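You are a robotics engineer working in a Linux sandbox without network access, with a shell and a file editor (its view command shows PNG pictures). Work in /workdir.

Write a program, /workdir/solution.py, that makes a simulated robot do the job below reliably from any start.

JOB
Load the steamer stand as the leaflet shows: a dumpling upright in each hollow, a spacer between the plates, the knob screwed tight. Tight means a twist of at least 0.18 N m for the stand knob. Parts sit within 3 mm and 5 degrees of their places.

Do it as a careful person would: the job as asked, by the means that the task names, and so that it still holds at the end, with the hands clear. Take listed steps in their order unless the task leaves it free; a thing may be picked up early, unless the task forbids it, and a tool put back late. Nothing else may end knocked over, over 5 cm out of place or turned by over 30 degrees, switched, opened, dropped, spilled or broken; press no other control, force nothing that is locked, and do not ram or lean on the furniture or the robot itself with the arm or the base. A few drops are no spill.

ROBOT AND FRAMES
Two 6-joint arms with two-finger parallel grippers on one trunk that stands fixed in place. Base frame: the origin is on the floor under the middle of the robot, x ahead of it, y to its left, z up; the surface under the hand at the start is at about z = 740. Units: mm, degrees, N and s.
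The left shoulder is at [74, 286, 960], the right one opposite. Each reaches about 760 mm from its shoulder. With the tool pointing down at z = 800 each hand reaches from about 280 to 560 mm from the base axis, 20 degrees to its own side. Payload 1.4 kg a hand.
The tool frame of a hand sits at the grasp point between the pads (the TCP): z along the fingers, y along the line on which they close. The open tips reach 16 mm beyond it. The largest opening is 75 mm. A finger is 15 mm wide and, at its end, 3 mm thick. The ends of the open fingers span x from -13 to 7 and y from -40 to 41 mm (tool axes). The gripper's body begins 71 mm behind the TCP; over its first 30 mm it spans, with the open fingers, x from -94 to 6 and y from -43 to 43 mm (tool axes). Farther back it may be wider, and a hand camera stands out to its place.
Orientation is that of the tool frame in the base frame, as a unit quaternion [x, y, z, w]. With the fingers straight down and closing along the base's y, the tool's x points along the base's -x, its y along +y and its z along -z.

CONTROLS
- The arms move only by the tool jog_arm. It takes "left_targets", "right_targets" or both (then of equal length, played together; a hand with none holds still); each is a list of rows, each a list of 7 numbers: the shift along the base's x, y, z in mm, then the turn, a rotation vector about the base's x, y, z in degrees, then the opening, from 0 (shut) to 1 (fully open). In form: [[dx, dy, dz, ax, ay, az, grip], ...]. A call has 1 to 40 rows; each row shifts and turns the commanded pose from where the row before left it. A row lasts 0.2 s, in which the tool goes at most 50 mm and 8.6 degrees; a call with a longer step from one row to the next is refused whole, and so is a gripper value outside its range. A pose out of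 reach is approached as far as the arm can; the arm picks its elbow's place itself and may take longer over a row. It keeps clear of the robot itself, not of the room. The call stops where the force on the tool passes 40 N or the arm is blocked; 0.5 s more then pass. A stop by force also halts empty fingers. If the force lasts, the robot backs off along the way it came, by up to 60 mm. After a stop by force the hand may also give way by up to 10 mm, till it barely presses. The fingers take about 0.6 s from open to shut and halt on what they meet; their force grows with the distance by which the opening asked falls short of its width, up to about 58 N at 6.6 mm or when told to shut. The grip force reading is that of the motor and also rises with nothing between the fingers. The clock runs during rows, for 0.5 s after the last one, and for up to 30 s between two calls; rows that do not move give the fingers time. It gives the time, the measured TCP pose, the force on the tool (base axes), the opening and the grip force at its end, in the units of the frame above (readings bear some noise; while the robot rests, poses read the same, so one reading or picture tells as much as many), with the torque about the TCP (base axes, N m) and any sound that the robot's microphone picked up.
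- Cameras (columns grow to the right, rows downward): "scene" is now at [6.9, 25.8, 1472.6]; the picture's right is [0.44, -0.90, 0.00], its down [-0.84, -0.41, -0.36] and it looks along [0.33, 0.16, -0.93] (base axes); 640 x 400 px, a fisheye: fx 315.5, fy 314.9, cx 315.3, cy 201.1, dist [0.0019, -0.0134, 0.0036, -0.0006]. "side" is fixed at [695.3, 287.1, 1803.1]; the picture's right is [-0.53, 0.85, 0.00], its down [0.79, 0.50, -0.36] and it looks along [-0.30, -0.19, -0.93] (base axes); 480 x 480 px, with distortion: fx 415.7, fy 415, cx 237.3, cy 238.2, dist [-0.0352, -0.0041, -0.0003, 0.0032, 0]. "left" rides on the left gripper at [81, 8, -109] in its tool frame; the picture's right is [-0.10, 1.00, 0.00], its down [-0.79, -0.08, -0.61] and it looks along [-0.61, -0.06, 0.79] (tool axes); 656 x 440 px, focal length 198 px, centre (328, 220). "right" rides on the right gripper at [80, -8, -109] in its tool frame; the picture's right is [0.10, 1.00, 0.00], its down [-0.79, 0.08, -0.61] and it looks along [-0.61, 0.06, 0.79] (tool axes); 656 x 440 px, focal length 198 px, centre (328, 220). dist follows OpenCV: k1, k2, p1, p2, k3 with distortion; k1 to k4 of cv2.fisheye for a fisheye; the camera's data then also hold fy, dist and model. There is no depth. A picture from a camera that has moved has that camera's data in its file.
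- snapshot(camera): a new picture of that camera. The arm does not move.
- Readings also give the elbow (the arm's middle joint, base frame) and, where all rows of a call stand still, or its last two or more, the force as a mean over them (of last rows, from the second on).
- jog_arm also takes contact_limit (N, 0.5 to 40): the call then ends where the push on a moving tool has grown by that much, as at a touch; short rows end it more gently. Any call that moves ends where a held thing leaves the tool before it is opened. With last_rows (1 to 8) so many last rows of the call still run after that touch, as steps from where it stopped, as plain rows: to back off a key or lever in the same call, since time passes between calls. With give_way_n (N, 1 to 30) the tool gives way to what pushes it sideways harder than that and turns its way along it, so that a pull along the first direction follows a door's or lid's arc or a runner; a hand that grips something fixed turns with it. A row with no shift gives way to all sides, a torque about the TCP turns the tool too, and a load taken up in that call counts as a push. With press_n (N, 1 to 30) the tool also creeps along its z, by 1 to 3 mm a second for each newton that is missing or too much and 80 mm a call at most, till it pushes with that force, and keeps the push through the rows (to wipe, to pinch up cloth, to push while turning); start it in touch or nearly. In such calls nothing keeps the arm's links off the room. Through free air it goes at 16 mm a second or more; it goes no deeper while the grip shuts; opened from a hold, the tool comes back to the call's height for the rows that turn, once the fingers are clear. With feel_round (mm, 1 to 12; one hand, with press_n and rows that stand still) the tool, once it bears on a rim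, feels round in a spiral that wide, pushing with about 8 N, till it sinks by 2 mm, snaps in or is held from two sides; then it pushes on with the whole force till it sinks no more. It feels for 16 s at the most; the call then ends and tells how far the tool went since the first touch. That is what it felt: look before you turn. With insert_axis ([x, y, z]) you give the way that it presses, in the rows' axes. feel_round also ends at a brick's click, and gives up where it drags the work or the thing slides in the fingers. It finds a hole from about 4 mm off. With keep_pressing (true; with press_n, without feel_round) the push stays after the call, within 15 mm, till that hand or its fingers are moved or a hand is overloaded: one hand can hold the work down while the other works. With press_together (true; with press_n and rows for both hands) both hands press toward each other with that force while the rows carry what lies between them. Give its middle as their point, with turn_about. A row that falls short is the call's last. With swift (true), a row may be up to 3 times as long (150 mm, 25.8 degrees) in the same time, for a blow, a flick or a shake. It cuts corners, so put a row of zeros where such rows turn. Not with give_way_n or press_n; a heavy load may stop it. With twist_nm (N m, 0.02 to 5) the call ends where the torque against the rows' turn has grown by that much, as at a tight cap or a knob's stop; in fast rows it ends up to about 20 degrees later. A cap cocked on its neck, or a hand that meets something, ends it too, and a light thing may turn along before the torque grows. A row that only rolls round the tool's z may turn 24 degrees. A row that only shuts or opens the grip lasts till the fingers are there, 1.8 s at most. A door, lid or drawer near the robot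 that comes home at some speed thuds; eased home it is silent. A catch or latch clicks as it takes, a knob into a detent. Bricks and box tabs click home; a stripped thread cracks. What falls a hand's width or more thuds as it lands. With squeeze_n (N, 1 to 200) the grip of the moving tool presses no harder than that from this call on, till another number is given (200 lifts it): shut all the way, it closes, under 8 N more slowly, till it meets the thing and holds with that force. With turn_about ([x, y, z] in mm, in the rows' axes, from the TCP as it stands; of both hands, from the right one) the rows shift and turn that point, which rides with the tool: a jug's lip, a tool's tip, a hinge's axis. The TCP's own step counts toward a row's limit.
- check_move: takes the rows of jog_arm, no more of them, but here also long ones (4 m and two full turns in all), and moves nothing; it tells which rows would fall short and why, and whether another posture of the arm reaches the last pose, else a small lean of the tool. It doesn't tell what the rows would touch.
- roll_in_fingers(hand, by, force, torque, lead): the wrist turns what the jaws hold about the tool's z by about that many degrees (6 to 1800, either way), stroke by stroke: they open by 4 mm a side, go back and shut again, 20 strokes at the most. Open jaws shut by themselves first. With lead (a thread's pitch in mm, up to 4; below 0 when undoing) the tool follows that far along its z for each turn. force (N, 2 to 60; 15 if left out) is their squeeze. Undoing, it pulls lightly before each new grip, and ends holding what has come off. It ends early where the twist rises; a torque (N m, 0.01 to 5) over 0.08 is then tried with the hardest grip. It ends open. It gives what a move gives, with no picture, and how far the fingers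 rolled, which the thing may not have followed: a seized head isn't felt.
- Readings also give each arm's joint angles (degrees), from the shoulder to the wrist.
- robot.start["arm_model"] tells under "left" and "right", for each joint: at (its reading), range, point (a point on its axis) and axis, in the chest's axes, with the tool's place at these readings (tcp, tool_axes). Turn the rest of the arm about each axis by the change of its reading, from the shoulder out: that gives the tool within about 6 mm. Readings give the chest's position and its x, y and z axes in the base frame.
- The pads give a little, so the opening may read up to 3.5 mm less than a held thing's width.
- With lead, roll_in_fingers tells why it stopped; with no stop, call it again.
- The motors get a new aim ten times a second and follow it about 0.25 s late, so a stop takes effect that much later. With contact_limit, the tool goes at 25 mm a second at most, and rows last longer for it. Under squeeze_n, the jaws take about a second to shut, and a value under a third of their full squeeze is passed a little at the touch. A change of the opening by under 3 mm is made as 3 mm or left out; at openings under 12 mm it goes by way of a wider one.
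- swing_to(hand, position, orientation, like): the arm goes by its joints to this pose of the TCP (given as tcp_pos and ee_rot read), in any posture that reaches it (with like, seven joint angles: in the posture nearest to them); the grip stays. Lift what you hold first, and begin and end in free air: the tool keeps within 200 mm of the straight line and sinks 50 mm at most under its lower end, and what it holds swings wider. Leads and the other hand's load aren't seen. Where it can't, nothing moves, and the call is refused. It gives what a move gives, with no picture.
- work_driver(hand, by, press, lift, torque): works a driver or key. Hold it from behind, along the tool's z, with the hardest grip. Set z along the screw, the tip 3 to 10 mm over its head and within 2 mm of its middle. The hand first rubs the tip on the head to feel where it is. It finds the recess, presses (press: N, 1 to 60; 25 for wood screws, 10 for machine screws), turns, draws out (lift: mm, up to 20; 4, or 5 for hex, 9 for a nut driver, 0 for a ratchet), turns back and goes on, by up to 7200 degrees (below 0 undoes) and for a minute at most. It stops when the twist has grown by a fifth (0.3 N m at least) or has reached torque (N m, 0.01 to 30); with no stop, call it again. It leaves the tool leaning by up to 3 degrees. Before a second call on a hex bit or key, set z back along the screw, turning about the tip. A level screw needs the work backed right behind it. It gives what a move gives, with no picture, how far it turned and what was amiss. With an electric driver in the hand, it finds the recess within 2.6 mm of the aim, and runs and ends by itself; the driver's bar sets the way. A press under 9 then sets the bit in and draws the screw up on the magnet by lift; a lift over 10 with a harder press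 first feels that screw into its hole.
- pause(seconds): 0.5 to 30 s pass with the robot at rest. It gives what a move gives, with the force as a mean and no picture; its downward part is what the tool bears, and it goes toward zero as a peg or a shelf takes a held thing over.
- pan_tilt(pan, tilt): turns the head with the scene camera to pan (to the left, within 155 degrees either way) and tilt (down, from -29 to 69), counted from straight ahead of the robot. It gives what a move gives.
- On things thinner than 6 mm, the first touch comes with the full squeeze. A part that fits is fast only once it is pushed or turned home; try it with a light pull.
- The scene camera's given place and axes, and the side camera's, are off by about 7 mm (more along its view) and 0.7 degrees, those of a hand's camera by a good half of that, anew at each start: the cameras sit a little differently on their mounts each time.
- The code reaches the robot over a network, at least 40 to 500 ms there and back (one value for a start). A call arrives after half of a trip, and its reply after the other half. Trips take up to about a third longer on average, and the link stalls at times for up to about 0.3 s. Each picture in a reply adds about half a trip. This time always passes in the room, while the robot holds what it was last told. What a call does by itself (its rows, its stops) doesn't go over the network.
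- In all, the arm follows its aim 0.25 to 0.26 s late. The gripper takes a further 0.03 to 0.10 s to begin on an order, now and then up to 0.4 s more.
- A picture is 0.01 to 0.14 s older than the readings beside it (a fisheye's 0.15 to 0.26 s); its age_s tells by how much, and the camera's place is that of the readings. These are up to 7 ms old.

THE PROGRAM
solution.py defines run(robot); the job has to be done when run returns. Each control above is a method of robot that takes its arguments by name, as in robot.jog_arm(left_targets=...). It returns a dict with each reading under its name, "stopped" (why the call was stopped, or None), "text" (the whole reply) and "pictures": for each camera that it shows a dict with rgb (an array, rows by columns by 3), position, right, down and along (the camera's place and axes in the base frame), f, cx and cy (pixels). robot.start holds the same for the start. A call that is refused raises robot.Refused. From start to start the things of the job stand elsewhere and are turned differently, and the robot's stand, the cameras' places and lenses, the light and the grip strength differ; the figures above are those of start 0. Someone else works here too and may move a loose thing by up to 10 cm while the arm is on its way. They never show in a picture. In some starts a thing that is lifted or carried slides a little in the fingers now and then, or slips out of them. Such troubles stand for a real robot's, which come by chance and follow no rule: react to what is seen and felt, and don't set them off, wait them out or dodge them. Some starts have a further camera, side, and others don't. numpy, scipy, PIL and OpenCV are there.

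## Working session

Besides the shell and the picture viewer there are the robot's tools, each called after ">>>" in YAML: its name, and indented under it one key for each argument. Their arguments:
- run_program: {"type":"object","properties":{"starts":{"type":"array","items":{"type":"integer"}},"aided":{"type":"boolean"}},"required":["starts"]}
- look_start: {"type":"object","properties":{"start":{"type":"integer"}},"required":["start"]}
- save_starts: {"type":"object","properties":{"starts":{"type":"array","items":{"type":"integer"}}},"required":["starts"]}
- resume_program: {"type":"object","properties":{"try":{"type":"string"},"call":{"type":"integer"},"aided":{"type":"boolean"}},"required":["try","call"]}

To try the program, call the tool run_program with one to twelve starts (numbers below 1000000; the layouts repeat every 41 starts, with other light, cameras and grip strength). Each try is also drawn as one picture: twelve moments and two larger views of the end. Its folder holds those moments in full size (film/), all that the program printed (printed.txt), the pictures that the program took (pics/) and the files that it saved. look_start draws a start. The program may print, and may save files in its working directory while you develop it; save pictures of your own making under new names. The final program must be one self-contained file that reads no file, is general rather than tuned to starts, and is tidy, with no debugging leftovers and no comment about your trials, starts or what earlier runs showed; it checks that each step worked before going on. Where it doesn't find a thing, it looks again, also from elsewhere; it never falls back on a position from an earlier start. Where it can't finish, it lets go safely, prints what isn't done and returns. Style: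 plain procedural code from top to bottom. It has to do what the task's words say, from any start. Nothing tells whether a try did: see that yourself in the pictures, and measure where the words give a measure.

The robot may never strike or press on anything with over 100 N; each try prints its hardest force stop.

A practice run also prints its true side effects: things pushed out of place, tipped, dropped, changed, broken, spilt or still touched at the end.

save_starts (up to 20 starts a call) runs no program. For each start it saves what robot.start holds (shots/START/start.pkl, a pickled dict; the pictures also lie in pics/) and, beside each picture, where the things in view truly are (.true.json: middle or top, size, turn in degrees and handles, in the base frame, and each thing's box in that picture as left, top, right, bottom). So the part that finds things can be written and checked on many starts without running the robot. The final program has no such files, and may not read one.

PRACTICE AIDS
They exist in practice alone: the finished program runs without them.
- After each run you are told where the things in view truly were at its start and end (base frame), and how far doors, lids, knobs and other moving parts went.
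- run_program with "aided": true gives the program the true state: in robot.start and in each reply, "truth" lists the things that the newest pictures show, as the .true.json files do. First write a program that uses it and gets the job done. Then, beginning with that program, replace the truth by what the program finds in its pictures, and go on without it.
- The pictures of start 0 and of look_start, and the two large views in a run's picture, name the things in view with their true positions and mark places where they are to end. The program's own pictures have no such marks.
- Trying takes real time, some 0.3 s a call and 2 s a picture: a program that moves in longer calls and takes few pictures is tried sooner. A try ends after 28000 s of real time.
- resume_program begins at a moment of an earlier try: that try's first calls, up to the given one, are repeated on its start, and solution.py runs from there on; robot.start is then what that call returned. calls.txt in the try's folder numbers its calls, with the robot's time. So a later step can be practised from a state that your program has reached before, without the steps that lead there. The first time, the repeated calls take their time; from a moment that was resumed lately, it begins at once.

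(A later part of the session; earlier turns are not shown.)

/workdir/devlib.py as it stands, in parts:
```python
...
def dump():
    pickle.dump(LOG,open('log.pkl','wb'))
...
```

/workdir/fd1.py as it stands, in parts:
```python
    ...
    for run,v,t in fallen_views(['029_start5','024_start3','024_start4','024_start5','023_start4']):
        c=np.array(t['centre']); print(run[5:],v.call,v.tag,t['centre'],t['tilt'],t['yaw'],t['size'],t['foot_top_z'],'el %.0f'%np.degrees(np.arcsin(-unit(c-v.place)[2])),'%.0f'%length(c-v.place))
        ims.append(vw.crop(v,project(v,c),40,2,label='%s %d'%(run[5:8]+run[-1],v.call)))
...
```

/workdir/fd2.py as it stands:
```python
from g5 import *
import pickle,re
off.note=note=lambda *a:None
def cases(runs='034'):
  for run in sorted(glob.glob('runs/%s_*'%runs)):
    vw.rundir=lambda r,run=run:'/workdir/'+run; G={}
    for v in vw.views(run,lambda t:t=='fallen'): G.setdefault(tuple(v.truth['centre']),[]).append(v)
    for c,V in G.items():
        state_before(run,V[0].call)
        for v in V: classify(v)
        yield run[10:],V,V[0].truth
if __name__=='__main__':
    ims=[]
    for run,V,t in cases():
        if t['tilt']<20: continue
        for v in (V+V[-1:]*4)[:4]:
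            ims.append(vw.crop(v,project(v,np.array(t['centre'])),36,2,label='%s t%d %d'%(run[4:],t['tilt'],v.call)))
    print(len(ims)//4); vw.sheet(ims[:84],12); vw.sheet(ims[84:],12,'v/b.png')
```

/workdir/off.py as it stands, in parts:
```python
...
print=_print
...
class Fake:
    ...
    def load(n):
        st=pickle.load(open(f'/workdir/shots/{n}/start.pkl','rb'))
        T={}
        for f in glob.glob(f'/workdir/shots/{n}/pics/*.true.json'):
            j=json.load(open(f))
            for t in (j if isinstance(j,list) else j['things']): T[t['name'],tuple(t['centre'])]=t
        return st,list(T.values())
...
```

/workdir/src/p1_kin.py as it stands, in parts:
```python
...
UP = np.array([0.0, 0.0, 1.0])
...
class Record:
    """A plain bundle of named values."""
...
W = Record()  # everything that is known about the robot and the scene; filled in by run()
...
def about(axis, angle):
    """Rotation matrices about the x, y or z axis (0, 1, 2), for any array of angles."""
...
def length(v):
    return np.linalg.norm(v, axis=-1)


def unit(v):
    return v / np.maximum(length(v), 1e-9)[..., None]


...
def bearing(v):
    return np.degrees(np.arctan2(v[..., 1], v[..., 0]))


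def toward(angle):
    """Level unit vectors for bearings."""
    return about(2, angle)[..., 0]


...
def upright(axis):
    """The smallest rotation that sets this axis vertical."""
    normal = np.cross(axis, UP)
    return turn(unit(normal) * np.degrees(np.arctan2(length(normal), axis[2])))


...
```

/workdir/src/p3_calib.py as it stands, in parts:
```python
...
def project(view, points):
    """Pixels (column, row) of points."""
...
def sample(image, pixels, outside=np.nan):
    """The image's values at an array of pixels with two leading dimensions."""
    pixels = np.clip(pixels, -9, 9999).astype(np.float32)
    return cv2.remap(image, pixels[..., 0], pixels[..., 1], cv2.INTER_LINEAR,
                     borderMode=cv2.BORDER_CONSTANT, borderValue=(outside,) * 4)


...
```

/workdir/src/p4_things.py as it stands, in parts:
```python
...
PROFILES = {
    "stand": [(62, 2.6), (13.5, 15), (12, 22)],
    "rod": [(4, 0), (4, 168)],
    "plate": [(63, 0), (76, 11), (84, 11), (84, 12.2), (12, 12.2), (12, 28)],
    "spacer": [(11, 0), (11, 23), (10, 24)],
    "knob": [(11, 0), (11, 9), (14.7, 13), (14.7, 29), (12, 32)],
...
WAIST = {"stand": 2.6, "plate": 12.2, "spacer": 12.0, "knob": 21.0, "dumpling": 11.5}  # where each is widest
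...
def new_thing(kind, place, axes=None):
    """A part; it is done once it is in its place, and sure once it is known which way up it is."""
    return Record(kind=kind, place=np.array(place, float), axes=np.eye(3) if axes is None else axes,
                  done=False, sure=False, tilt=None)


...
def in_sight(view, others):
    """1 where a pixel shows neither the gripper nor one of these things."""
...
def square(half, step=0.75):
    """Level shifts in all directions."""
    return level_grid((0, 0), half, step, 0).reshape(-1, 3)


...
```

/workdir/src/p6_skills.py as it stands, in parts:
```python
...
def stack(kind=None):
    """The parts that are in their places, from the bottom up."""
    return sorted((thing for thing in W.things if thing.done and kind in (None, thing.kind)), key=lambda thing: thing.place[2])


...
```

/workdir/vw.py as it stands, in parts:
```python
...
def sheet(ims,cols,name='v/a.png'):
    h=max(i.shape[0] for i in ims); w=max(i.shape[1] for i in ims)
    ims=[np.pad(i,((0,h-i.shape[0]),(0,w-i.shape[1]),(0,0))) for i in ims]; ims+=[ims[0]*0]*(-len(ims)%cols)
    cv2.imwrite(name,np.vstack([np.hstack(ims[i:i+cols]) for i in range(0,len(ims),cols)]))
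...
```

View /workdir/v/a.png

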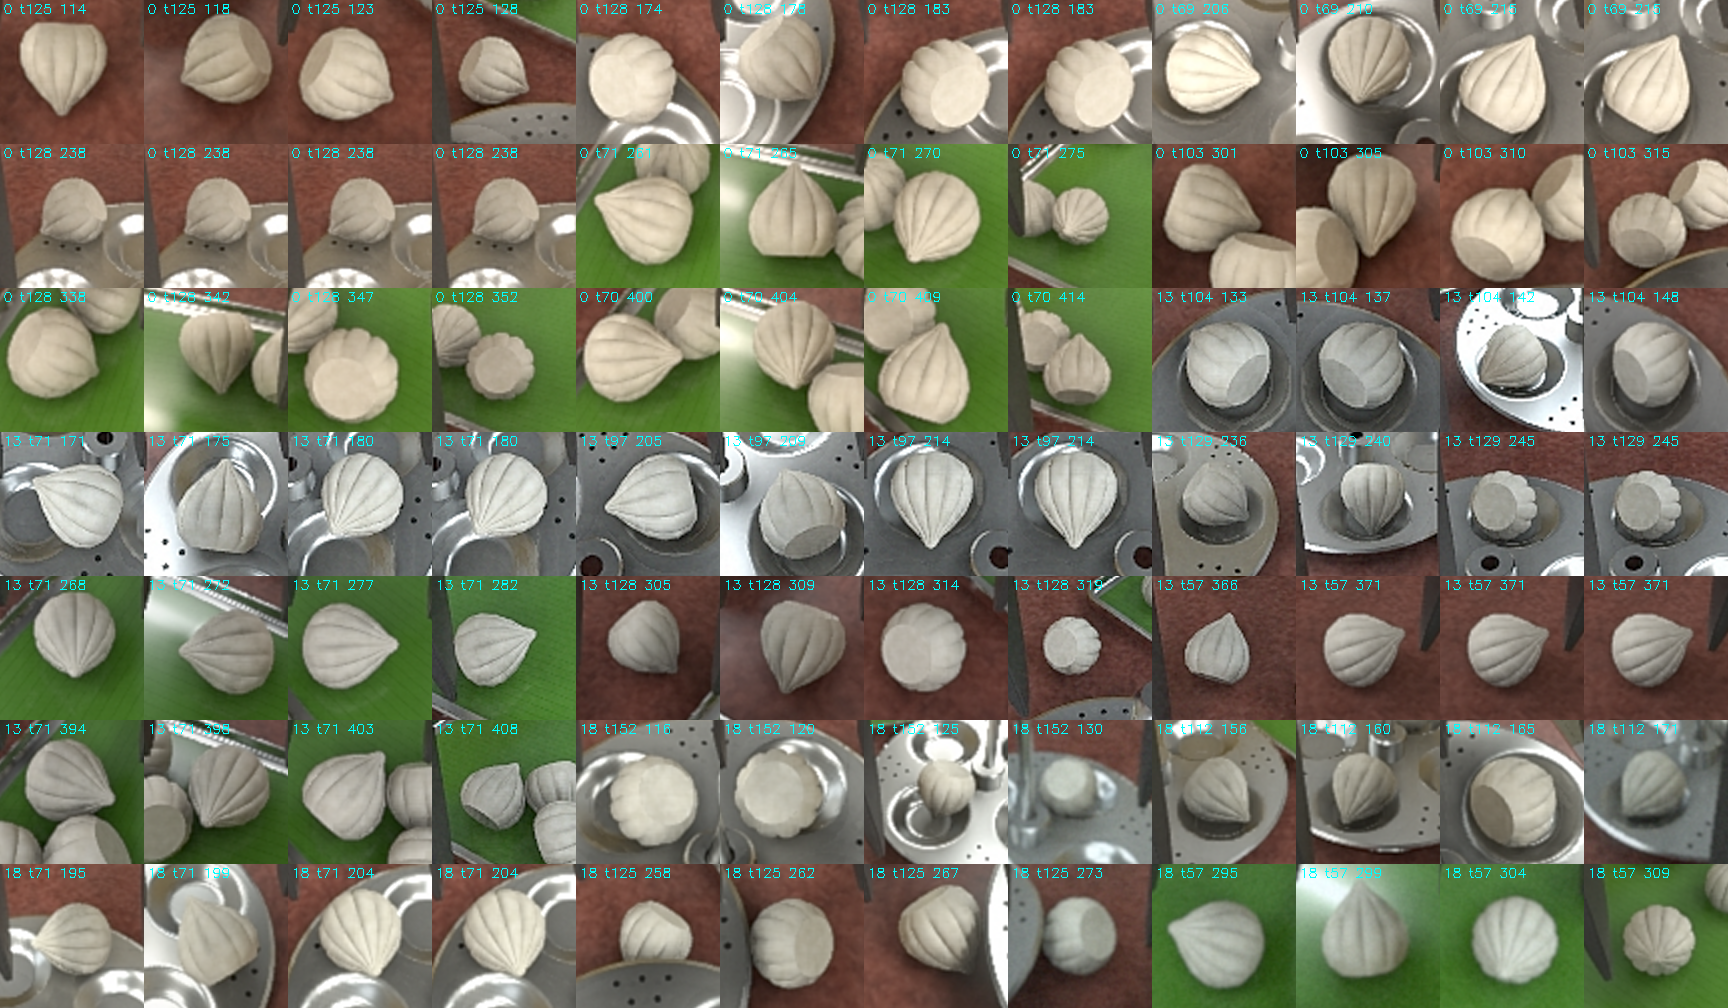

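```bash
cd /workdir; sed -n 1,52p src/p3_calib.py | sed -n 14,52p; sed -n 1,20p src/p1_kin.py; cat > m1.py <<'EOF'
from fd2 import *
import os
STEP=float(os.environ.get('STEP',0.8)); HALF=29.6
SIG=float(os.environ.get('SIG',0.9)); EPS=float(os.environ.get('EPS',0.008)); WS=float(os.environ.get('WS',2)); WR=float(os.environ.get('WR',2)); WB=float(os.environ.get('WB',.5)); COL=float(os.environ.get('COL',0))
T_=np.arange(-HALF,HALF+.1,STEP); N_=len(T_); PATCH=np.dstack(np.meshgrid(T_,T_))
def sphere(n):
    z=1-(2*np.arange(n)+1)/n; return np.sqrt(1-z*z)[:,None]*toward(137.508*np.arange(n))+z[:,None]*UP
WAYS=sphere(500)
def blur(im,mm): return cv2.GaussianBlur(im,(0,0),mm/STEP)
def border(points):
    m=np.zeros((N_,N_),np.float32); cv2.fillConvexPoly(m,cv2.convexHull(np.int32((points[:,:2]+HALF)/STEP*16)),1,cv2.LINE_8,4)
    gy,gx=np.gradient(blur(m,1.3)); g=(gx+1j*gy)**2; return m,g/(abs(g).max()+1e-9)
prof=np.array(PROFILES['dumpling']); zz=np.arange(0,39.1,.5); rr=np.interp(zz,prof[:,1],prof[:,0])-.4
SURF=rr[:,None,None]*toward(np.arange(0,360,1.5))+(zz-WAIST['dumpling'])[:,None,None]*UP
MER=unit(np.gradient(cv2.blur(SURF,(1,5),borderType=cv2.BORDER_REPLICATE),axis=0)); NOR=unit(np.cross(np.gradient(SURF,axis=1),MER))
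def template(way):
    R=upright(way).T; P,M,Nn=SURF@R.T,MER@R.T,NOR@R.T
    body,edge=border(P[::2,::4].reshape(-1,3)); disc,rim=border(P[0])
    vis=(Nn[...,2]>.25)&(zz[:,None]>2)&(zz[:,None]<35); ij=np.rint((P[vis][:,:2]+HALF)/STEP).astype(int)
    pl=np.zeros((N_,N_),complex); t=M[vis][:,0]+1j*M[vis][:,1]; pl[ij[:,1],ij[:,0]]=-t*t/abs(t*t)
    b=way[2]<-.1; rim=rim*b*(1-np.minimum(2*abs(edge),1)); near=np.minimum(2*(abs(edge)+abs(rim)),1)
    F=pl*(1-near)+WS*edge+WR*rim; flat=-WB*disc*b*(1-near)
    v=np.r_[F.real.ravel(),F.imag.ravel(),flat.ravel()]
    return v/np.linalg.norm(v)
TEMP=np.array([template(w) for w in WAYS],np.float32).T
def match(view,places,others=()):
    back=unit(view.place-places); a=unit(np.cross(UP+1e-6*toward(0),back)); frames=np.stack([a,np.cross(back,a),back],1)
    L=np.log(view.rgb+8).astype('f4'); ch=[np.log(view.rgb.mean(2)+8).astype('f4')]+([COL*cv2.GaussianBlur(L[...,0]-L[...,2],(0,0),1)] if COL else [])
    mask=in_sight(view,list(others)); X=[]; S=[]
    for p,f in zip(places,frames):
        px=project(view,p+PATCH@f[:2]); m=sample(mask,px,0)>.9; num=den=0
        for c in ch:
            gy,gx=np.gradient(sample(c,px,0),STEP); num=num+np.dstack([gx*gx-gy*gy,2*gx*gy]); den=den+gx*gx+gy*gy
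        F=blur(num,SIG)/(blur(den,SIG)+EPS**2)[...,None]*m[...,None]
        X.append(np.r_[F[...,0].ravel(),F[...,1].ravel(),(length(F)-.3*m).ravel()])
    return np.array(X,np.float32)@TEMP/(30/STEP),frames
def best(view,place,others,half=6,step=1.5):
    P=place+square(half,step); S,fr=match(view,P,others); i,k=np.unravel_index(np.argmax(S),S.shape)
    w=np.maximum(S-.93*S.max(),0); ax=np.einsum('kj,nji->nki',WAYS,fr); w*=ax@ax[i,k]>.9
    axis=unit(np.einsum('nk,nki->i',w,ax)); rival=S[ax@axis<.7].max()
    return w.sum(1)@P/w.sum(),axis,S.max(),rival
if __name__=='__main__':
    t0=time.time(); R=[]
    if not os.path.exists('fd.pkl'):
        D=[]
        for run,V,t in cases():
            c=np.array(t['centre']); me=min([o for o in W.things if o.kind=='dumpling'],key=lambda o:length(o.place+20*UP-c))
            oth=[o for o in W.things if o is not me and o.kind in('spacer','knob') or False]+[new_thing('spacer',o.place+4*UP) for o in W.things if o.kind=='plate']+[new_thing('rod',W.stand.place)]
            D.append((run,t,[dict(vars(v),grades=None,rgb=v.rgb.astype(np.uint8)) for v in V],[vars(o) for o in oth]))
        pickle.dump(D,open('fd.pkl','wb'))
    for run,t,V,oth in pickle.load(open('fd.pkl','rb')):
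        c=np.array(t['centre']); oth=[Record(**o) for o in oth]; out=[]
        for v in V:
            v=Record(**v); v.rgb=v.rgb.astype('f4'); p,ax,s,r=best(v,c+2*UP,oth,12,1.5); out.append((p,ax,s,r,v))
        ref=max(out,key=lambda o:sum(x[2]*(x[1]@o[1]>.9) for x in out)-abs(np.degrees(np.arccos(o[1][2]))-t['tilt'])/30)[1]
        for p,ax,s,r,v in out: R.append((np.degrees(np.arccos(ax[2]))-t['tilt'],np.degrees(np.arccos(min(ax@ref,1))),s,s-r))
        if len(sys.argv)>1: print(run[4:],V[0]['call'],t['tilt'],' | '.join('%3d %4d %.2f %.2f'%(np.degrees(np.arccos(ax[2])),bearing(ax),s,s-r) for p,ax,s,r,v in out))
    R=np.array(R); bad=(abs(R[:,0])>20)|(R[:,1]>25)
    print(len(R),'bad',bad.sum(),'rms tilt %.1f'%R[~bad,0].std(),'ang %.1f'%R[~bad,1].mean(),'score',np.percentile(R[~bad,2],[0,10,50]),'bad',np.sort(R[bad,2]),'margin',np.percentile(R[~bad,3],[5,25,50]),'%.0fs'%(time.time()-t0))
EOF
cat off.py | head -30; python3 m1.py v
```

```text
def project(view, points):
    """Pixels (column, row) of points."""
    c = (points - view.place) @ view.axes
    if view.lens.get("model") == "fisheye":
        off = np.maximum(length(c[..., :2]), 1e-9)
        flat = c[..., :2] * (fisheye_radius(view, np.arctan2(off, c[..., 2])) / off)[..., None]
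    else:
        flat = c[..., :2] / np.maximum(c[..., 2:], 1e-3)
    return flat * view.focal + view.centre


def rays(view, pixels):
    """Directions in the table's frame through pixels."""
    flat = (np.asarray(pixels, float) - view.centre) / view.focal
    if view.lens.get("model") == "fisheye":
        angles = np.linspace(0, 1.45, 300)
        angle = np.interp(length(flat), fisheye_radius(view, angles), angles)
        flat = unit(flat) * np.tan(angle)[..., None]
    return unit(np.concatenate([flat, np.ones(flat.shape[:-1] + (1,))], -1)) @ view.axes.T


def on_level(view, directions, z):
    """Where rays from the camera meet the level z."""
    return view.place + directions * ((z - view.place[2]) / np.minimum(directions[..., 2], -1e-3))[..., None]


def sample(image, pixels, outside=np.nan):
    """The image's values at an array of pixels with two leading dimensions."""
    pixels = np.clip(pixels, -9, 9999).astype(np.float32)
    return cv2.remap(image, pixels[..., 0], pixels[..., 1], cv2.INTER_LINEAR,
                     borderMode=cv2.BORDER_CONSTANT, borderValue=(outside,) * 4)


def level_grid(middle, half, step, z):
    """A square of points on a level; x runs along the columns, y along the rows."""
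    ticks = np.arange(-half, half + step / 2, step)
    x, y = np.meshgrid(middle[0] + ticks, middle[1] + ticks)
    return np.dstack([x, y, np.full_like(x, z)])

"""Load the dumpling steamer: plate, four dumplings, spacer, ... and the knob on top.

The joint readings are several degrees off, so the program first calibrates both arms against the
mottled table top, and works in the table's frame from then on. Lengths are mm, angles degrees.
"""
from contextlib import suppress
from itertools import islice

import cv2
import numpy as np
from scipy.ndimage import map_coordinates, minimum_filter1d
from scipy.optimize import least_squares
from scipy.sparse.csgraph import dijkstra
from scipy.spatial import cKDTree
from scipy.spatial.transform import Rotation

TABLE = 740.0
UP = np.array([0.0, 0.0, 1.0])
HANDS = ("left", "right")

"""offline planner test: python3 off.py STATE.pkl ... | layout numbers (perfect motion, no vision)"""
import sys,glob,time,traceback,json,pickle
src=''.join(open(f).read() for f in sorted(glob.glob('/workdir/src/p*.py')))+open('/workdir/src/dev.py').read()
exec(compile(src,'solution.py','exec'))
REAL=dict(globals())
QUIET='-q' in sys.argv
print=_print
def note(*a):
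    if a[0] in ('SHIFT','UPRIGHT') or (a[0] in ('FETCH','KNOB') and not QUIET): print('  ',len(stack()),*a)
def checkpoint(): pass
def vs_truth(t): return ''
ROWS=[0]
def send(arm,aims,**o):
    ROWS[0]+=len(aims)+2.5
    arm.aim=np.array(aims[-1]); arm.q=arm.aim.copy(); arm.force=np.zeros(3); arm.torque=np.array([0,0,max(.05,(W.turned-2000)*.014)])
def trailing(arm,q,way): return 1e-6*np.asarray(way,float)+0*q
def learn_trailing(*a): pass
def come_down(arm,place,axes,*a): glide(arm,place+14*UP,axes); glide(arm,place,axes,.15); return np.zeros(3)
def jaws(arm,opening,squeeze=None):
    arm.opening=opening; arm.width=opening or HOLDS[KIND[0]].width; arm.pinch=4; ROWS[0]+=7; return arm.width
KIND=[None]
_take=take
def take(arm,thing,*a): KIND[0]=thing.kind; return _take(arm,thing,*a)
def look(arm):
    v=Record(camera=arm.name,rgb=np.zeros((440,656,3),'f4'),lens={},focal=np.array([198.,198]),centre=np.array([327.5,219.5]),tool=tool_pose(arm),width=arm.width,doubt=0)
    v.place,v.axes=lens_pose(arm,arm.errors,*v.tool); arm.view=v; return v
def spot(*a): return True
def spot_stand(*a): return True
def check_load(*a,**k): pass
def fit_pleats(v,d,*a,**k): return d,1.
0 114 125 122 -139 0.86 0.13 | 119 -138 0.90 0.20 | 120 -143 0.86 0.17 | 122 -148 0.86 0.15
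0 174 128 127  -32 0.54 0.01 | 123  -38 0.59 0.02 |  65   98 0.50 0.06
0 206 69  77  -78 0.95 0.26 |  83  -83 0.94 0.15 |  67  -80 0.95 0.19
0 238 128 121  102 0.66 0.07
0 261 71  76   99 0.92 0.17 |  71  104 0.86 0.06 |  88   99 0.96 0.25 |  80  100 0.86 0.15
0 301 103 104  -59 0.74 0.13 | 106  -59 0.91 0.23 | 101  -60 0.66 0.00 | 105  -58 0.60 0.04
0 338 128 122  -67 0.65 0.04 | 137  -66 0.58 0.04 | 131  -69 0.61 0.03 | 123  -71 0.52 0.01
0 400 70  78  -57 0.92 0.22 |  88  -63 0.76 0.20 |  71  -64 0.90 0.16 |  62  -61 0.70 0.11
13 133 104  46 -142 0.62 0.01 | 104    5 0.65 0.06 |  86    4 0.63 0.11 | 101    7 0.72 0.07
13 171 71  77   89 0.69 0.15 |  65   90 0.78 0.05 |  95   85 0.85 0.20
13 205 97  93  116 0.87 0.13 |  92  115 0.68 0.15 |  99  114 0.90 0.22
13 236 129 123 -108 0.59 0.04 |  87 -112 0.60 0.02 | 130 -110 0.53 0.07
13 268 71  84 -137 0.97 0.16 |  79 -144 0.85 0.21 |  78 -135 0.99 0.23 |  73 -138 0.82 0.22
13 305 128 124  -88 0.64 0.02 | 114  -81 0.92 0.15 | 130  -79 0.60 0.04 | 130  -79 0.61 0.09
13 366 57  55  -56 0.83 0.18 |  61  -48 0.97 0.22
13 394 71  97  -77 0.90 0.18 |  85  -93 0.89 0.21 |  71  -88 0.89 0.16 |  70  -89 0.80 0.17
18 116 152  62  115 0.52 0.02 |  65 -102 0.49 0.02 |  13 -131 0.44 0.07 |  71   -1 0.54 0.00
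18 156 112 108 -167 0.88 0.21 |  88 -158 0.74 0.02 | 112 -164 0.73 0.12 | 106 -159 0.86 0.24
18 195 71  84  132 0.74 0.12 |  66  143 0.63 0.12 |  83  146 0.88 0.14
18 258 125 117   97 0.62 0.07 |  67 -106 0.60 0.01 | 122  103 0.81 0.09 |  86 -144 0.61 0.06
18 295 57  73  117 0.90 0.19 |  63  123 0.80 0.13 |  67  125 0.90 0.13 |  68  127 0.78 0.18
18 333 125 121 -107 0.69 0.05 | 122 -112 0.74 0.18
3 118 22  31 -101 0.71 0.03 |  24 -113 0.48 0.09 |  43  -84 0.78 0.10 |  35  -11 0.58 0.05
3 158 121 111 -159 0.41 0.09 | 121 -162 0.71 0.13 | 122 -161 0.50 0.11 | 126 -167 0.69 0.15
3 200 71  78  -51 0.91 0.23 |  85  -55 0.91 0.19 |  73  -54 0.88 0.14
3 233 92  88  -40 0.73 0.10 |  91  -36 0.73 0.07 |  90  -36 0.69 0.11
3 264 92  87  100 0.54 0.07 |  47  104 0.33 0.02 | 106   89 0.84 0.25
3 296 57  67  105 0.97 0.20 |  66  112 0.82 0.16 |  66  108 0.93 0.13 |  65  109 0.81 0.19
3 334 125 120  107 0.71 0.12 | 128  105 0.65 0.12 | 114  105 0.91 0.17 | 126  109 0.72 0.05
3 398 92  93  138 0.98 0.24 |  87  140 0.84 0.18 |  99  141 0.96 0.26 | 112  149 0.95 0.21
3 435 125 121  148 0.85 0.13 | 127  148 0.68 0.15 | 122  149 0.85 0.10 | 120  146 0.84 0.22
6 115 94  91   62 0.75 0.15 |  90   66 0.74 0.15 | 105   69 0.75 0.15 |  93   67 0.65 0.07
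6 155 115 111   75 0.79 0.10 | 112   73 0.62 0.03 | 107   84 0.74 0.10 | 112   73 0.66 0.10
6 194 71  67  119 0.76 0.19 |  58  120 0.61 0.09 |  82  119 0.91 0.24
6 226 44  56  168 0.74 0.15 |  42  163 0.80 0.07 |  53  176 0.80 0.10
6 259 12  20   40 0.82 0.15 |  23   71 0.83 0.09 |  10    1 0.67 0.09
6 312 71  83  -79 1.02 0.28 |  87  -89 1.00 0.24 |  71  -85 0.96 0.19 |  68  -84 0.85 0.14
6 349 57  65 -124 0.90 0.18 |  77 -139 0.77 0.19 |  66 -121 0.93 0.20 |  64 -120 0.85 0.18
6 413 128 124 -118 0.83 0.14 | 124 -118 0.90 0.15 | 129 -117 0.75 0.10 | 128 -118 0.69 0.07
9 113 89  89  100 0.90 0.19 |  84  100 0.78 0.14 | 100  101 0.86 0.14 |  94 -179 0.54 0.03
9 151 125 121 -149 0.69 0.13 | 118 -148 0.51 0.13 | 124 -149 0.59 0.13 | 113 -152 0.51 0.09
9 190 152 145   96 0.49 0.01
9 214 71  78  153 0.77 0.16 |  78  154 0.62 0.14 |  81  161 0.80 0.17
9 249 128 126 -165 0.79 0.11 | 130 -166 0.62 0.06 | 124 -168 0.81 0.11 | 125 -173 0.85 0.17
9 287 125 125 -127 0.81 0.14 | 122 -129 0.90 0.14 | 125 -130 0.75 0.10 | 123 -137 0.75 0.19
157 bad 18 rms tilt 7.1 ang 5.4 score [0.41 0.6  0.79] bad [0.33 0.44 0.49 0.5  0.52 0.54 0.54 0.58 0.6  0.6  0.61 0.62 0.74 0.77 0.78 0.85 0.9  0.95] margin [0.03 0.09 0.14] 38s
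```

```bash
cd /workdir && python3 - <<'EOF'
s=open('m1.py').read()
s=s.replace("disc,rim=border(P[0])","disc,rim=border((SURF[0]*[RIM/11.6,RIM/11.6,1])@R.T)")
s=s.replace("T_=np.arange","RIM=float(os.environ.get('RIM',11.6)); NP=float(os.environ.get('NP',0)); Z0=float(os.environ.get('Z0',2)); SH=float(os.environ.get('SH',.4)); WP=float(os.environ.get('WP',1))\nT_=np.arange")
s=s.replace("(zz[:,None]>2)","(zz[:,None]>Z0)").replace("prof[:,0])-.4","prof[:,0])-SH")
s=s.replace("return v/np.linalg.norm(v)","return v/np.linalg.norm(v)*(1+NP*max(-way[2],0))")
s=s.replace("best(v,c+2*UP,oth,12,1.5)","best(v,c+2*UP,oth,10.5,1.5)")
open('m1.py','w').write(s)
EOF
export OMP_NUM_THREADS=1 OPENBLAS_NUM_THREADS=1; r(){ echo "$* : $(env $* python3 m1.py | cut -c1-210)"; }; (r RIM=13; r RIM=14.3; r RIM=13 WS=3 WR=3; r RIM=13 EPS=0.015;r RIM=13 SIG=1.4 ) > o0.txt & (r RIM=13 NP=.25; r RIM=13 WB=1; r RIM=13 COL=1; r RIM=13 SH=0;r RIM=13 EPS=0.004) > o1.txt; wait; cat o0.txt o1.txt
```

```text
RIM=13 : 
RIM=14.3 : 
RIM=13 WS=3 WR=3 : 
RIM=13 EPS=0.015 : 
RIM=13 SIG=1.4 : 
RIM=13 NP=.25 : 
RIM=13 WB=1 : 
RIM=13 COL=1 : 
RIM=13 SH=0 : 
RIM=13 EPS=0.004 : Traceback (most recent call last):
Traceback (most recent call last):
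  File "/workdir/m1.py", line 55, in <module>
    v=Record(**v); v.rgb=v.rgb.astype('f4'); p,ax,s,r=best(v,c+2*UP,oth,10.5,1.5); out.append((p,ax,s,r,v))
                                                      ~~~~^^^^^^^^^^^^^^^^^^^^^^^
  File "/workdir/m1.py", line 55, in <module>
    v=Record(**v); v.rgb=v.rgb.astype('f4'); p,ax,s,r=best(v,c+2*UP,oth,10.5,1.5); out.append((p,ax,s,r,v))
                                                      ~~~~^^^^^^^^^^^^^^^^^^^^^^^
  File "/workdir/m1.py", line 39, in best
    P=place+square(half,step); S,fr=match(view,P,others); i,k=np.unravel_index(np.argmax(S),S.shape)
                                    ~~~~~^^^^^^^^^^^^^^^
  File "/workdir/m1.py", line 39, in best
    P=place+square(half,step); S,fr=match(view,P,others); i,k=np.unravel_index(np.argmax(S),S.shape)
                                    ~~~~~^^^^^^^^^^^^^^^
  File "/workdir/m1.py", line 30, in match
    mask=in_sight(view,list(others)); X=[]; S=[]
  File "/workdir/m1.py", line 30, in match
    mask=in_sight(view,list(others)); X=[]; S=[]
  File "solution.py", line 862, in in_sight
    for block in hand_blocks(W.arms[view.camera].side, view.width)[:7]:
                             ^^^^^^
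  File "solution.py", line 862, in in_sight
    for block in hand_blocks(W.arms[view.camera].side, view.width)[:7]:
                             ^^^^^^
AttributeError: 'Record' object has no attribute 'arms'
AttributeError: 'Record' object has no attribute 'arms'
Traceback (most recent call last):
  File "/workdir/m1.py", line 55, in <module>
    v=Record(**v); v.rgb=v.rgb.astype('f4'); p,ax,s,r=best(v,c+2*UP,oth,10.5,1.5); out.append((p,ax,s,r,v))
                                                      ~~~~^^^^^^^^^^^^^^^^^^^^^^^
  File "/workdir/m1.py", line 39, in best
    P=place+square(half,step); S,fr=match(view,P,others); i,k=np.unravel_index(np.argmax(S),S.shape)
                                    ~~~~~^^^^^^^^^^^^^^^
  File "/workdir/m1.py", line 30, in match
    mask=in_sight(view,list(others)); X=[]; S=[]
  File "solution.py", line 862, in in_sight
    for block in hand_blocks(W.arms[view.camera].side, view.width)[:7]:
                             ^^^^^^
AttributeError: 'Record' object has no attribute 'arms'
Traceback (most recent call last):
  File "/workdir/m1.py", line 55, in <module>
    v=Record(**v); v.rgb=v.rgb.astype('f4'); p,ax,s,r=best(v,c+2*UP,oth,10.5,1.5); out.append((p,ax,s,r,v))
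                                                      ~~~~^^^^^^^^^^^^^^^^^^^^^^^
  File "/workdir/m1.py", line 39, in best
    P=place+square(half,step); S,fr=match(view,P,others); i,k=np.unravel_index(np.argmax(S),S.shape)
                                    ~~~~~^^^^^^^^^^^^^^^
  File "/workdir/m1.py", line 30, in match
    mask=in_sight(view,list(others)); X=[]; S=[]
  File "solution.py", line 862, in in_sight
    for block in hand_blocks(W.arms[view.camera].side, view.width)[:7]:
                             ^^^^^^
AttributeError: 'Record' object has no attribute 'arms'
Traceback (most recent call last):
  File "/workdir/m1.py", line 55, in <module>
    v=Record(**v); v.rgb=v.rgb.astype('f4'); p,ax,s,r=best(v,c+2*UP,oth,10.5,1.5); out.append((p,ax,s,r,v))
                                                      ~~~~^^^^^^^^^^^^^^^^^^^^^^^
  File "/workdir/m1.py", line 39, in best
    P=place+square(half,step); S,fr=match(view,P,others); i,k=np.unravel_index(np.argmax(S),S.shape)
                                    ~~~~~^^^^^^^^^^^^^^^
  File "/workdir/m1.py", line 30, in match
    mask=in_sight(view,list(others)); X=[]; S=[]
  File "solution.py", line 862, in in_sight
    for block in hand_blocks(W.arms[view.camera].side, view.width)[:7]:
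                             ^^^^^^
AttributeError: 'Record' object has no attribute 'arms'
Traceback (most recent call last):
  File "/workdir/m1.py", line 55, in <module>
    v=Record(**v); v.rgb=v.rgb.astype('f4'); p,ax,s,r=best(v,c+2*UP,oth,10.5,1.5); out.append((p,ax,s,r,v))
                                                      ~~~~^^^^^^^^^^^^^^^^^^^^^^^
  File "/workdir/m1.py", line 39, in best
    P=place+square(half,step); S,fr=match(view,P,others); i,k=np.unravel_index(np.argmax(S),S.shape)
                                    ~~~~~^^^^^^^^^^^^^^^
  File "/workdir/m1.py", line 30, in match
    mask=in_sight(view,list(others)); X=[]; S=[]
  File "solution.py", line 862, in in_sight
    for block in hand_blocks(W.arms[view.camera].side, view.width)[:7]:
                             ^^^^^^
AttributeError: 'Record' object has no attribute 'arms'
Traceback (most recent call last):
  File "/workdir/m1.py", line 55, in <module>
    v=Record(**v); v.rgb=v.rgb.astype('f4'); p,ax,s,r=best(v,c+2*UP,oth,10.5,1.5); out.append((p,ax,s,r,v))
                                                      ~~~~^^^^^^^^^^^^^^^^^^^^^^^
  File "/workdir/m1.py", line 39, in best
    P=place+square(half,step); S,fr=match(view,P,others); i,k=np.unravel_index(np.argmax(S),S.shape)
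                                    ~~~~~^^^^^^^^^^^^^^^
  File "/workdir/m1.py", line 30, in match
    mask=in_sight(view,list(others)); X=[]; S=[]
  File "solution.py", line 862, in in_sight
    for block in hand_blocks(W.arms[view.camera].side, view.width)[:7]:
                             ^^^^^^
AttributeError: 'Record' object has no attribute 'arms'
Traceback (most recent call last):
  File "/workdir/m1.py", line 55, in <module>
    v=Record(**v); v.rgb=v.rgb.astype('f4'); p,ax,s,r=best(v,c+2*UP,oth,10.5,1.5); out.append((p,ax,s,r,v))
                                                      ~~~~^^^^^^^^^^^^^^^^^^^^^^^
  File "/workdir/m1.py", line 39, in best
    P=place+square(half,step); S,fr=match(view,P,others); i,k=np.unravel_index(np.argmax(S),S.shape)
                                    ~~~~~^^^^^^^^^^^^^^^
  File "/workdir/m1.py", line 30, in match
    mask=in_sight(view,list(others)); X=[]; S=[]
  File "solution.py", line 862, in in_sight
    for block in hand_blocks(W.arms[view.camera].side, view.width)[:7]:
                             ^^^^^^
AttributeError: 'Record' object has no attribute 'arms'
Traceback (most recent call last):
  File "/workdir/m1.py", line 55, in <module>
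    v=Record(**v); v.rgb=v.rgb.astype('f4'); p,ax,s,r=best(v,c+2*UP,oth,10.5,1.5); out.append((p,ax,s,r,v))
                                                      ~~~~^^^^^^^^^^^^^^^^^^^^^^^
  File "/workdir/m1.py", line 39, in best
    P=place+square(half,step); S,fr=match(view,P,others); i,k=np.unravel_index(np.argmax(S),S.shape)
                                    ~~~~~^^^^^^^^^^^^^^^
  File "/workdir/m1.py", line 30, in match
    mask=in_sight(view,list(others)); X=[]; S=[]
  File "solution.py", line 862, in in_sight
    for block in hand_blocks(W.arms[view.camera].side, view.width)[:7]:
                             ^^^^^^
AttributeError: 'Record' object has no attribute 'arms'
Traceback (most recent call last):
  File "/workdir/m1.py", line 55, in <module>
    v=Record(**v); v.rgb=v.rgb.astype('f4'); p,ax,s,r=best(v,c+2*UP,oth,10.5,1.5); out.append((p,ax,s,r,v))
                                                      ~~~~^^^^^^^^^^^^^^^^^^^^^^^
  File "/workdir/m1.py", line 39, in best
    P=place+square(half,step); S,fr=match(view,P,others); i,k=np.unravel_index(np.argmax(S),S.shape)
                                    ~~~~~^^^^^^^^^^^^^^^
  File "/workdir/m1.py", line 30, in match
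    mask=in_sight(view,list(others)); X=[]; S=[]
  File "solution.py", line 862, in in_sight
    for block in hand_blocks(W.arms[view.camera].side, view.width)[:7]:
                             ^^^^^^
AttributeError: 'Record' object has no attribute 'arms'
```

```bash
cd /workdir && sed -i "s/^import os/import os\nW.arms={'left':Record(side=1),'right':Record(side=-1)}/" m1.py && export OMP_NUM_THREADS=1 OPENBLAS_NUM_THREADS=1; r(){ echo "$* : $(env $* python3 m1.py 2>&1 | tail -1 | cut -c1-210)"; }; (r RIM=13; r RIM=14.3; r RIM=13 WS=3 WR=3; r RIM=13 EPS=0.015;r RIM=13 SIG=1.4 ) > o0.txt & (r RIM=13 NP=.25; r RIM=13 WB=1; r RIM=13 COL=1; r RIM=13 SH=0;r RIM=13 EPS=0.004) > o1.txt; wait; cat o0.txt o1.txt
```

```text
RIM=13 : 157 bad 22 rms tilt 7.6 ang 5.8 score [0.41 0.59 0.8 ] bad [0.33 0.37 0.49 0.49 0.5  0.52 0.53 0.54 0.55 0.56 0.58 0.58 0.6  0.6  0.61 0.62 0.66 0.74 0.77 0.85 0.9  0.95] margin [0.03 0.09 0.14] 29s
RIM=14.3 : 157 bad 24 rms tilt 7.9 ang 5.7 score [0.41 0.58 0.8 ] bad [0.33 0.37 0.49 0.49 0.5  0.51 0.53 0.54 0.55 0.56 0.56 0.58 0.58 0.58 0.6  0.6  0.61 0.62 0.66 0.74 0.77 0.85 0.9  0.95] margin [0.03 0.09 0.14] 29s
RIM=13 WS=3 WR=3 : 157 bad 18 rms tilt 7.9 ang 5.8 score [0.34 0.58 0.76] bad [0.32 0.51 0.51 0.52 0.53 0.56 0.56 0.56 0.56 0.59 0.63 0.64 0.64 0.67 0.73 0.81 0.87 0.9 ] margin [0.02 0.08 0.14] 30s
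RIM=13 EPS=0.015 : 157 bad 18 rms tilt 7.8 ang 5.8 score [0.39 0.57 0.77] bad [0.3  0.37 0.46 0.48 0.51 0.51 0.53 0.55 0.55 0.56 0.58 0.6  0.6  0.6  0.64 0.75 0.83 0.88] margin [0.03 0.09 0.14] 30s
RIM=13 SIG=1.4 : 157 bad 32 rms tilt 7.7 ang 5.5 score [0.4  0.62 0.82] bad [0.34 0.41 0.49 0.49 0.51 0.53 0.53 0.54 0.55 0.55 0.56 0.56 0.57 0.57 0.58 0.58 0.59 0.59 0.6  0.61 0.62 0.63 0.63 0.65 0.65 0.69 0.75 0.78 0.83 0.91 
RIM=13 NP=.25 : 157 bad 14 rms tilt 7.5 ang 5.6 score [0.34 0.61 0.8 ] bad [0.54 0.58 0.58 0.6  0.61 0.71 0.74 0.75 0.77 0.85 0.9  0.91 0.95 0.98] margin [0.04 0.11 0.14] 29s
RIM=13 WB=1 : 157 bad 30 rms tilt 8.2 ang 6.0 score [0.41 0.58 0.8 ] bad [0.33 0.37 0.49 0.49 0.5  0.51 0.52 0.52 0.53 0.54 0.54 0.55 0.56 0.56 0.58 0.58 0.58 0.58 0.59 0.6  0.6  0.61 0.62 0.62 0.66 0.74 0.77 0.85 0.9  0.95]
RIM=13 COL=1 : 157 bad 23 rms tilt 7.5 ang 5.5 score [0.41 0.59 0.8 ] bad [0.32 0.37 0.49 0.49 0.5  0.52 0.53 0.53 0.55 0.57 0.57 0.58 0.6  0.6  0.61 0.62 0.66 0.74 0.75 0.77 0.84 0.9  0.94] margin [0.03 0.09 0.14] 33s
RIM=13 SH=0 : 157 bad 26 rms tilt 7.9 ang 5.5 score [0.4  0.59 0.81] bad [0.33 0.38 0.48 0.49 0.49 0.51 0.53 0.54 0.54 0.55 0.56 0.56 0.57 0.57 0.59 0.59 0.6  0.61 0.62 0.62 0.66 0.76 0.76 0.84 0.9  0.95] margin [0.03 0.08 0
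RIM=13 EPS=0.004 : 157 bad 24 rms tilt 7.7 ang 5.7 score [0.42 0.6  0.81] bad [0.34 0.37 0.49 0.49 0.52 0.52 0.52 0.54 0.55 0.55 0.57 0.58 0.59 0.59 0.6  0.61 0.62 0.62 0.67 0.75 0.77 0.85 0.91 0.96] margin [0.03 0.09 0.14] 30s
```

```bash
cd /workdir && cat > m2.py <<'EOF'
from m1 import *
G={}; PS=[]
for run,t,V,oth in pickle.load(open('fd.pkl','rb')):
    c=np.array(t['centre']); oth=[Record(**o) for o in oth]; out=[]
    for v in V:
        v=Record(**v); v.rgb=v.rgb.astype('f4'); p,ax,s,r=best(v,c+2*UP,oth,10.5,1.5); out.append((p,ax,s,r,v))
    ref=max(out,key=lambda o:sum(x[2]*(x[1]@o[1]>.9) for x in out)-abs(np.degrees(np.arccos(o[1][2]))-t['tilt'])/30)[1]
    good=[o for o in out if o[1]@ref>.88]; way=bearing(sum(o[1] for o in good)); axis=about(2,way)@about(1,t['tilt'])@UP
    A=np.zeros((3,3));b=np.zeros(3)
    for p,ax,s,r,v in good:
        d=unit(p-v.place); M=np.eye(3)-np.outer(d,d); A+=M; b+=M@p
    if len(good)<2 or abs(np.degrees(np.arccos(ref[2]))-t['tilt'])>20: PS.append(None); continue
    w=np.linalg.solve(A,b); PS.append((w,axis))
    print(t['tilt'],(c-w).round(1),'along %.1f'%((c-w)@axis),'z-floor %.1f'%(w[2]-t['foot_top_z'][0]),end=' | ') if len(PS)%3==0 else 0
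    for p,ax,s,r,v in out:
        if length(w-v.place)>200: continue
        p=p if ax@ref>.88 else w; p=v.place+unit(p-v.place)*length(w-v.place)
        back=unit(v.place-p); up=unit(axis-(axis@back)*back); a=np.cross(up,back); ang=np.degrees(np.arccos(axis@back))
        g=np.dstack(np.meshgrid(np.arange(-30,30,.25),-np.arange(-30,30,.25))); im=sample(np.log(v.rgb.mean(2)+8).astype('f4'),project(v,p+g@np.array([a,up])),0)
        gy,gx=np.gradient(cv2.GaussianBlur(im,(0,0),1)); G.setdefault(int(ang//15),[]).append(np.minimum(np.hypot(gx,gy),.03)/.03)
pickle.dump(PS,open('ps.pkl','wb')); ims=[]
for k in sorted(G):
    im=np.mean(G[k],0); im=np.uint8(255*(im+im[:,::-1])/2/im.max()).repeat(3).reshape(240,240,3).copy(); R=about(0,-(90-(k*15+7.5)))@about(0,0); R=about(0,-(k*15+7.5))
    P=SURF@R.T; h=cv2.convexHull(P[...,:2].reshape(-1,2).astype('f4'))[:,0]
    for x,y in list(h[::3])+list(P[0,::6,:2])*(k>5):
        if x>0: cv2.circle(im,(int(120+4*x),int(120-4*y)),1,(0,0,255),-1)
    cv2.putText(im,'%d n%d'%(k*15+7,len(G[k])),(3,13),0,.45,(255,255,0)); ims.append(im)
vw.sheet(ims,6)
EOF
NP=.25 WB=.3 SIG=.7 python3 m2.py 2>&1 | tail -5
```

```text
69 [ 3.5 -9.5  0.8] along 9.6 z-floor 30.2 | 103 [  4.7 -10.4  -1.6] along 11.4 z-floor 29.6 | 104 [ 4.9 -1.6  0.8] along 4.4 z-floor 21.2 | 129 [-4.  -7.1 -5.5] along 9.6 z-floor 37.5 | 57 [ 1.9 -6.5  4. ] along 7.5 z-floor 24.0 | 112 [-1.4 -4.2  0. ] along 2.3 z-floor 31.0 | 57 [0.6 2.2 5.3] along 4.2 z-floor 25.7 | 121 [-6.7 -1.9 -4.7] along 8.4 z-floor 32.7 | 92 [-0.7  9.8 -1. ] along 9.9 z-floor 20.0 | 92 [-5.2  5.3 -1.3] along 7.4 z-floor 20.3 | 115 [3.1 9.7 3. ] along 8.0 z-floor 27.0 | 12 [6.6 5.3 6.8] along 8.4 z-floor 18.2 | 128 [-1.4 -3.5 -5. ] along 6.0 z-floor 38.0 | 125 [-6.4 -9.1 -4.9] along 11.9 z-floor 32.9 |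 
```

View /workdir/v/a.png

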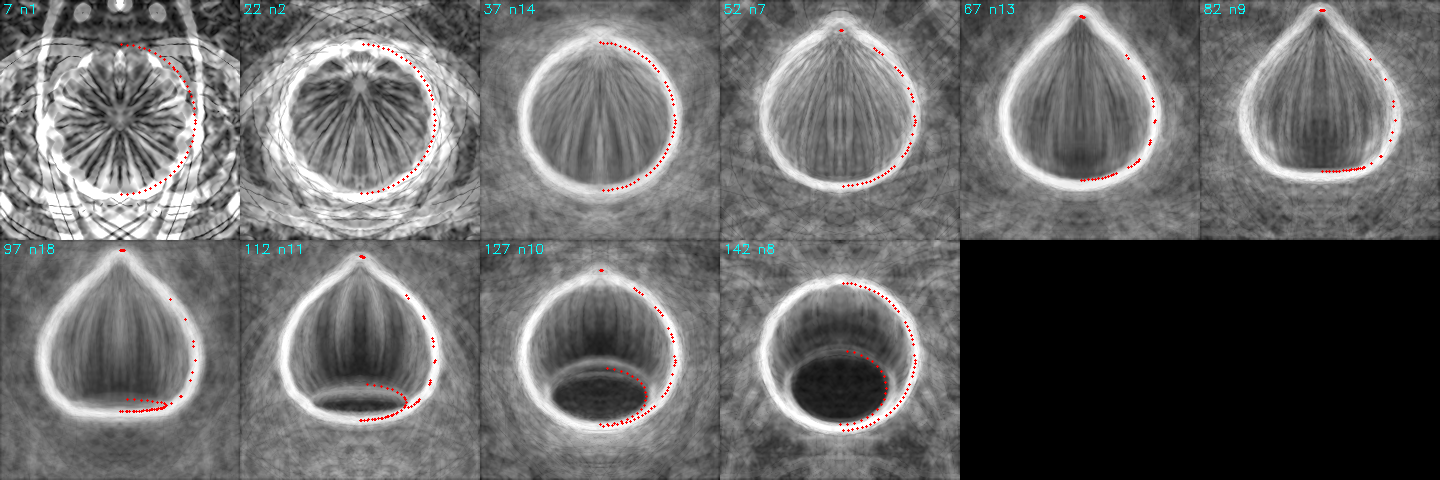

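```bash
cd /workdir && export OMP_NUM_THREADS=1 OPENBLAS_NUM_THREADS=1; B="NP=.25 WB=.3 SIG=.7 Z0=6"; r(){ echo "$* : $(env $B $* python3 m1.py 2>&1 | tail -1 | cut -c1-190)"; }; (r A=1; r Z0=9; r SIG=.4; r WB=0;r WB=.6; r WS=1.3 ) > o0.txt & (r NP=.1; r NP=.4; r WS=3; r WR=1; r EPS=0.015; r SH=.8) > o1.txt; wait; cat o0.txt o1.txt
```

```text
A=1 : 157 bad 10 rms tilt 8.3 ang 6.2 score [0.33 0.63 0.78] bad [0.41 0.54 0.56 0.57 0.58 0.61 0.63 0.65 0.86 0.91] margin [0.03 0.1  0.16] 31s
Z0=9 : 157 bad 20 rms tilt 8.1 ang 6.6 score [0.41 0.63 0.79] bad [0.31 0.39 0.5  0.53 0.57 0.57 0.58 0.6  0.61 0.62 0.63 0.66 0.68 0.69 0.69 0.7  0.71 0.74 0.82 0.87] margin [0.04 0.1  0.16] 31s
SIG=.4 : 157 bad 15 rms tilt 8.4 ang 6.1 score [0.29 0.57 0.74] bad [0.4  0.51 0.52 0.54 0.54 0.58 0.59 0.6  0.6  0.61 0.63 0.64 0.68 0.69 0.85] margin [0.03 0.11 0.16] 29s
WB=0 : 157 bad 13 rms tilt 8.1 ang 6.0 score [0.34 0.63 0.8 ] bad [0.42 0.51 0.57 0.57 0.58 0.58 0.66 0.69 0.69 0.69 0.72 0.86 0.91] margin [0.03 0.1  0.15] 29s
WB=.6 : 157 bad 9 rms tilt 8.3 ang 6.3 score [0.32 0.6  0.78] bad [0.39 0.52 0.56 0.57 0.58 0.6  0.63 0.86 0.91] margin [0.04 0.11 0.16] 29s
WS=1.3 : 157 bad 16 rms tilt 7.9 ang 6.0 score [0.37 0.61 0.79] bad [0.4  0.51 0.51 0.55 0.56 0.56 0.58 0.6  0.61 0.61 0.62 0.63 0.76 0.77 0.87 0.9 ] margin [0.05 0.12 0.16] 29s
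NP=.1 : 157 bad 11 rms tilt 8.6 ang 6.8 score [0.41 0.59 0.77] bad [0.31 0.39 0.51 0.52 0.56 0.57 0.58 0.59 0.6  0.86 0.91] margin [0.04 0.1  0.16] 31s
NP=.4 : 157 bad 16 rms tilt 7.8 ang 5.5 score [0.35 0.65 0.82] bad [0.43 0.51 0.57 0.58 0.59 0.6  0.65 0.66 0.69 0.72 0.72 0.72 0.73 0.76 0.86 0.91] margin [0.03 0.09 0.15] 31s
WS=3 : 157 bad 11 rms tilt 8.1 ang 6.1 score [0.42 0.62 0.77] bad [0.31 0.4  0.51 0.55 0.55 0.68 0.71 0.71 0.73 0.81 0.87] margin [0.03 0.08 0.14] 29s
WR=1 : 157 bad 16 rms tilt 8.2 ang 6.1 score [0.42 0.62 0.79] bad [0.31 0.41 0.51 0.53 0.56 0.57 0.58 0.63 0.66 0.66 0.69 0.71 0.71 0.72 0.86 0.91] margin [0.03 0.11 0.14] 29s
EPS=0.015 : 157 bad 8 rms tilt 8.0 ang 6.1 score [0.31 0.6  0.77] bad [0.4  0.53 0.54 0.54 0.58 0.65 0.84 0.88] margin [0.03 0.08 0.16] 29s
SH=.8 : 157 bad 10 rms tilt 8.2 ang 6.4 score [0.34 0.62 0.79] bad [0.41 0.53 0.57 0.58 0.59 0.6  0.63 0.64 0.86 0.9 ] margin [0.04 0.1  0.16] 29s
```

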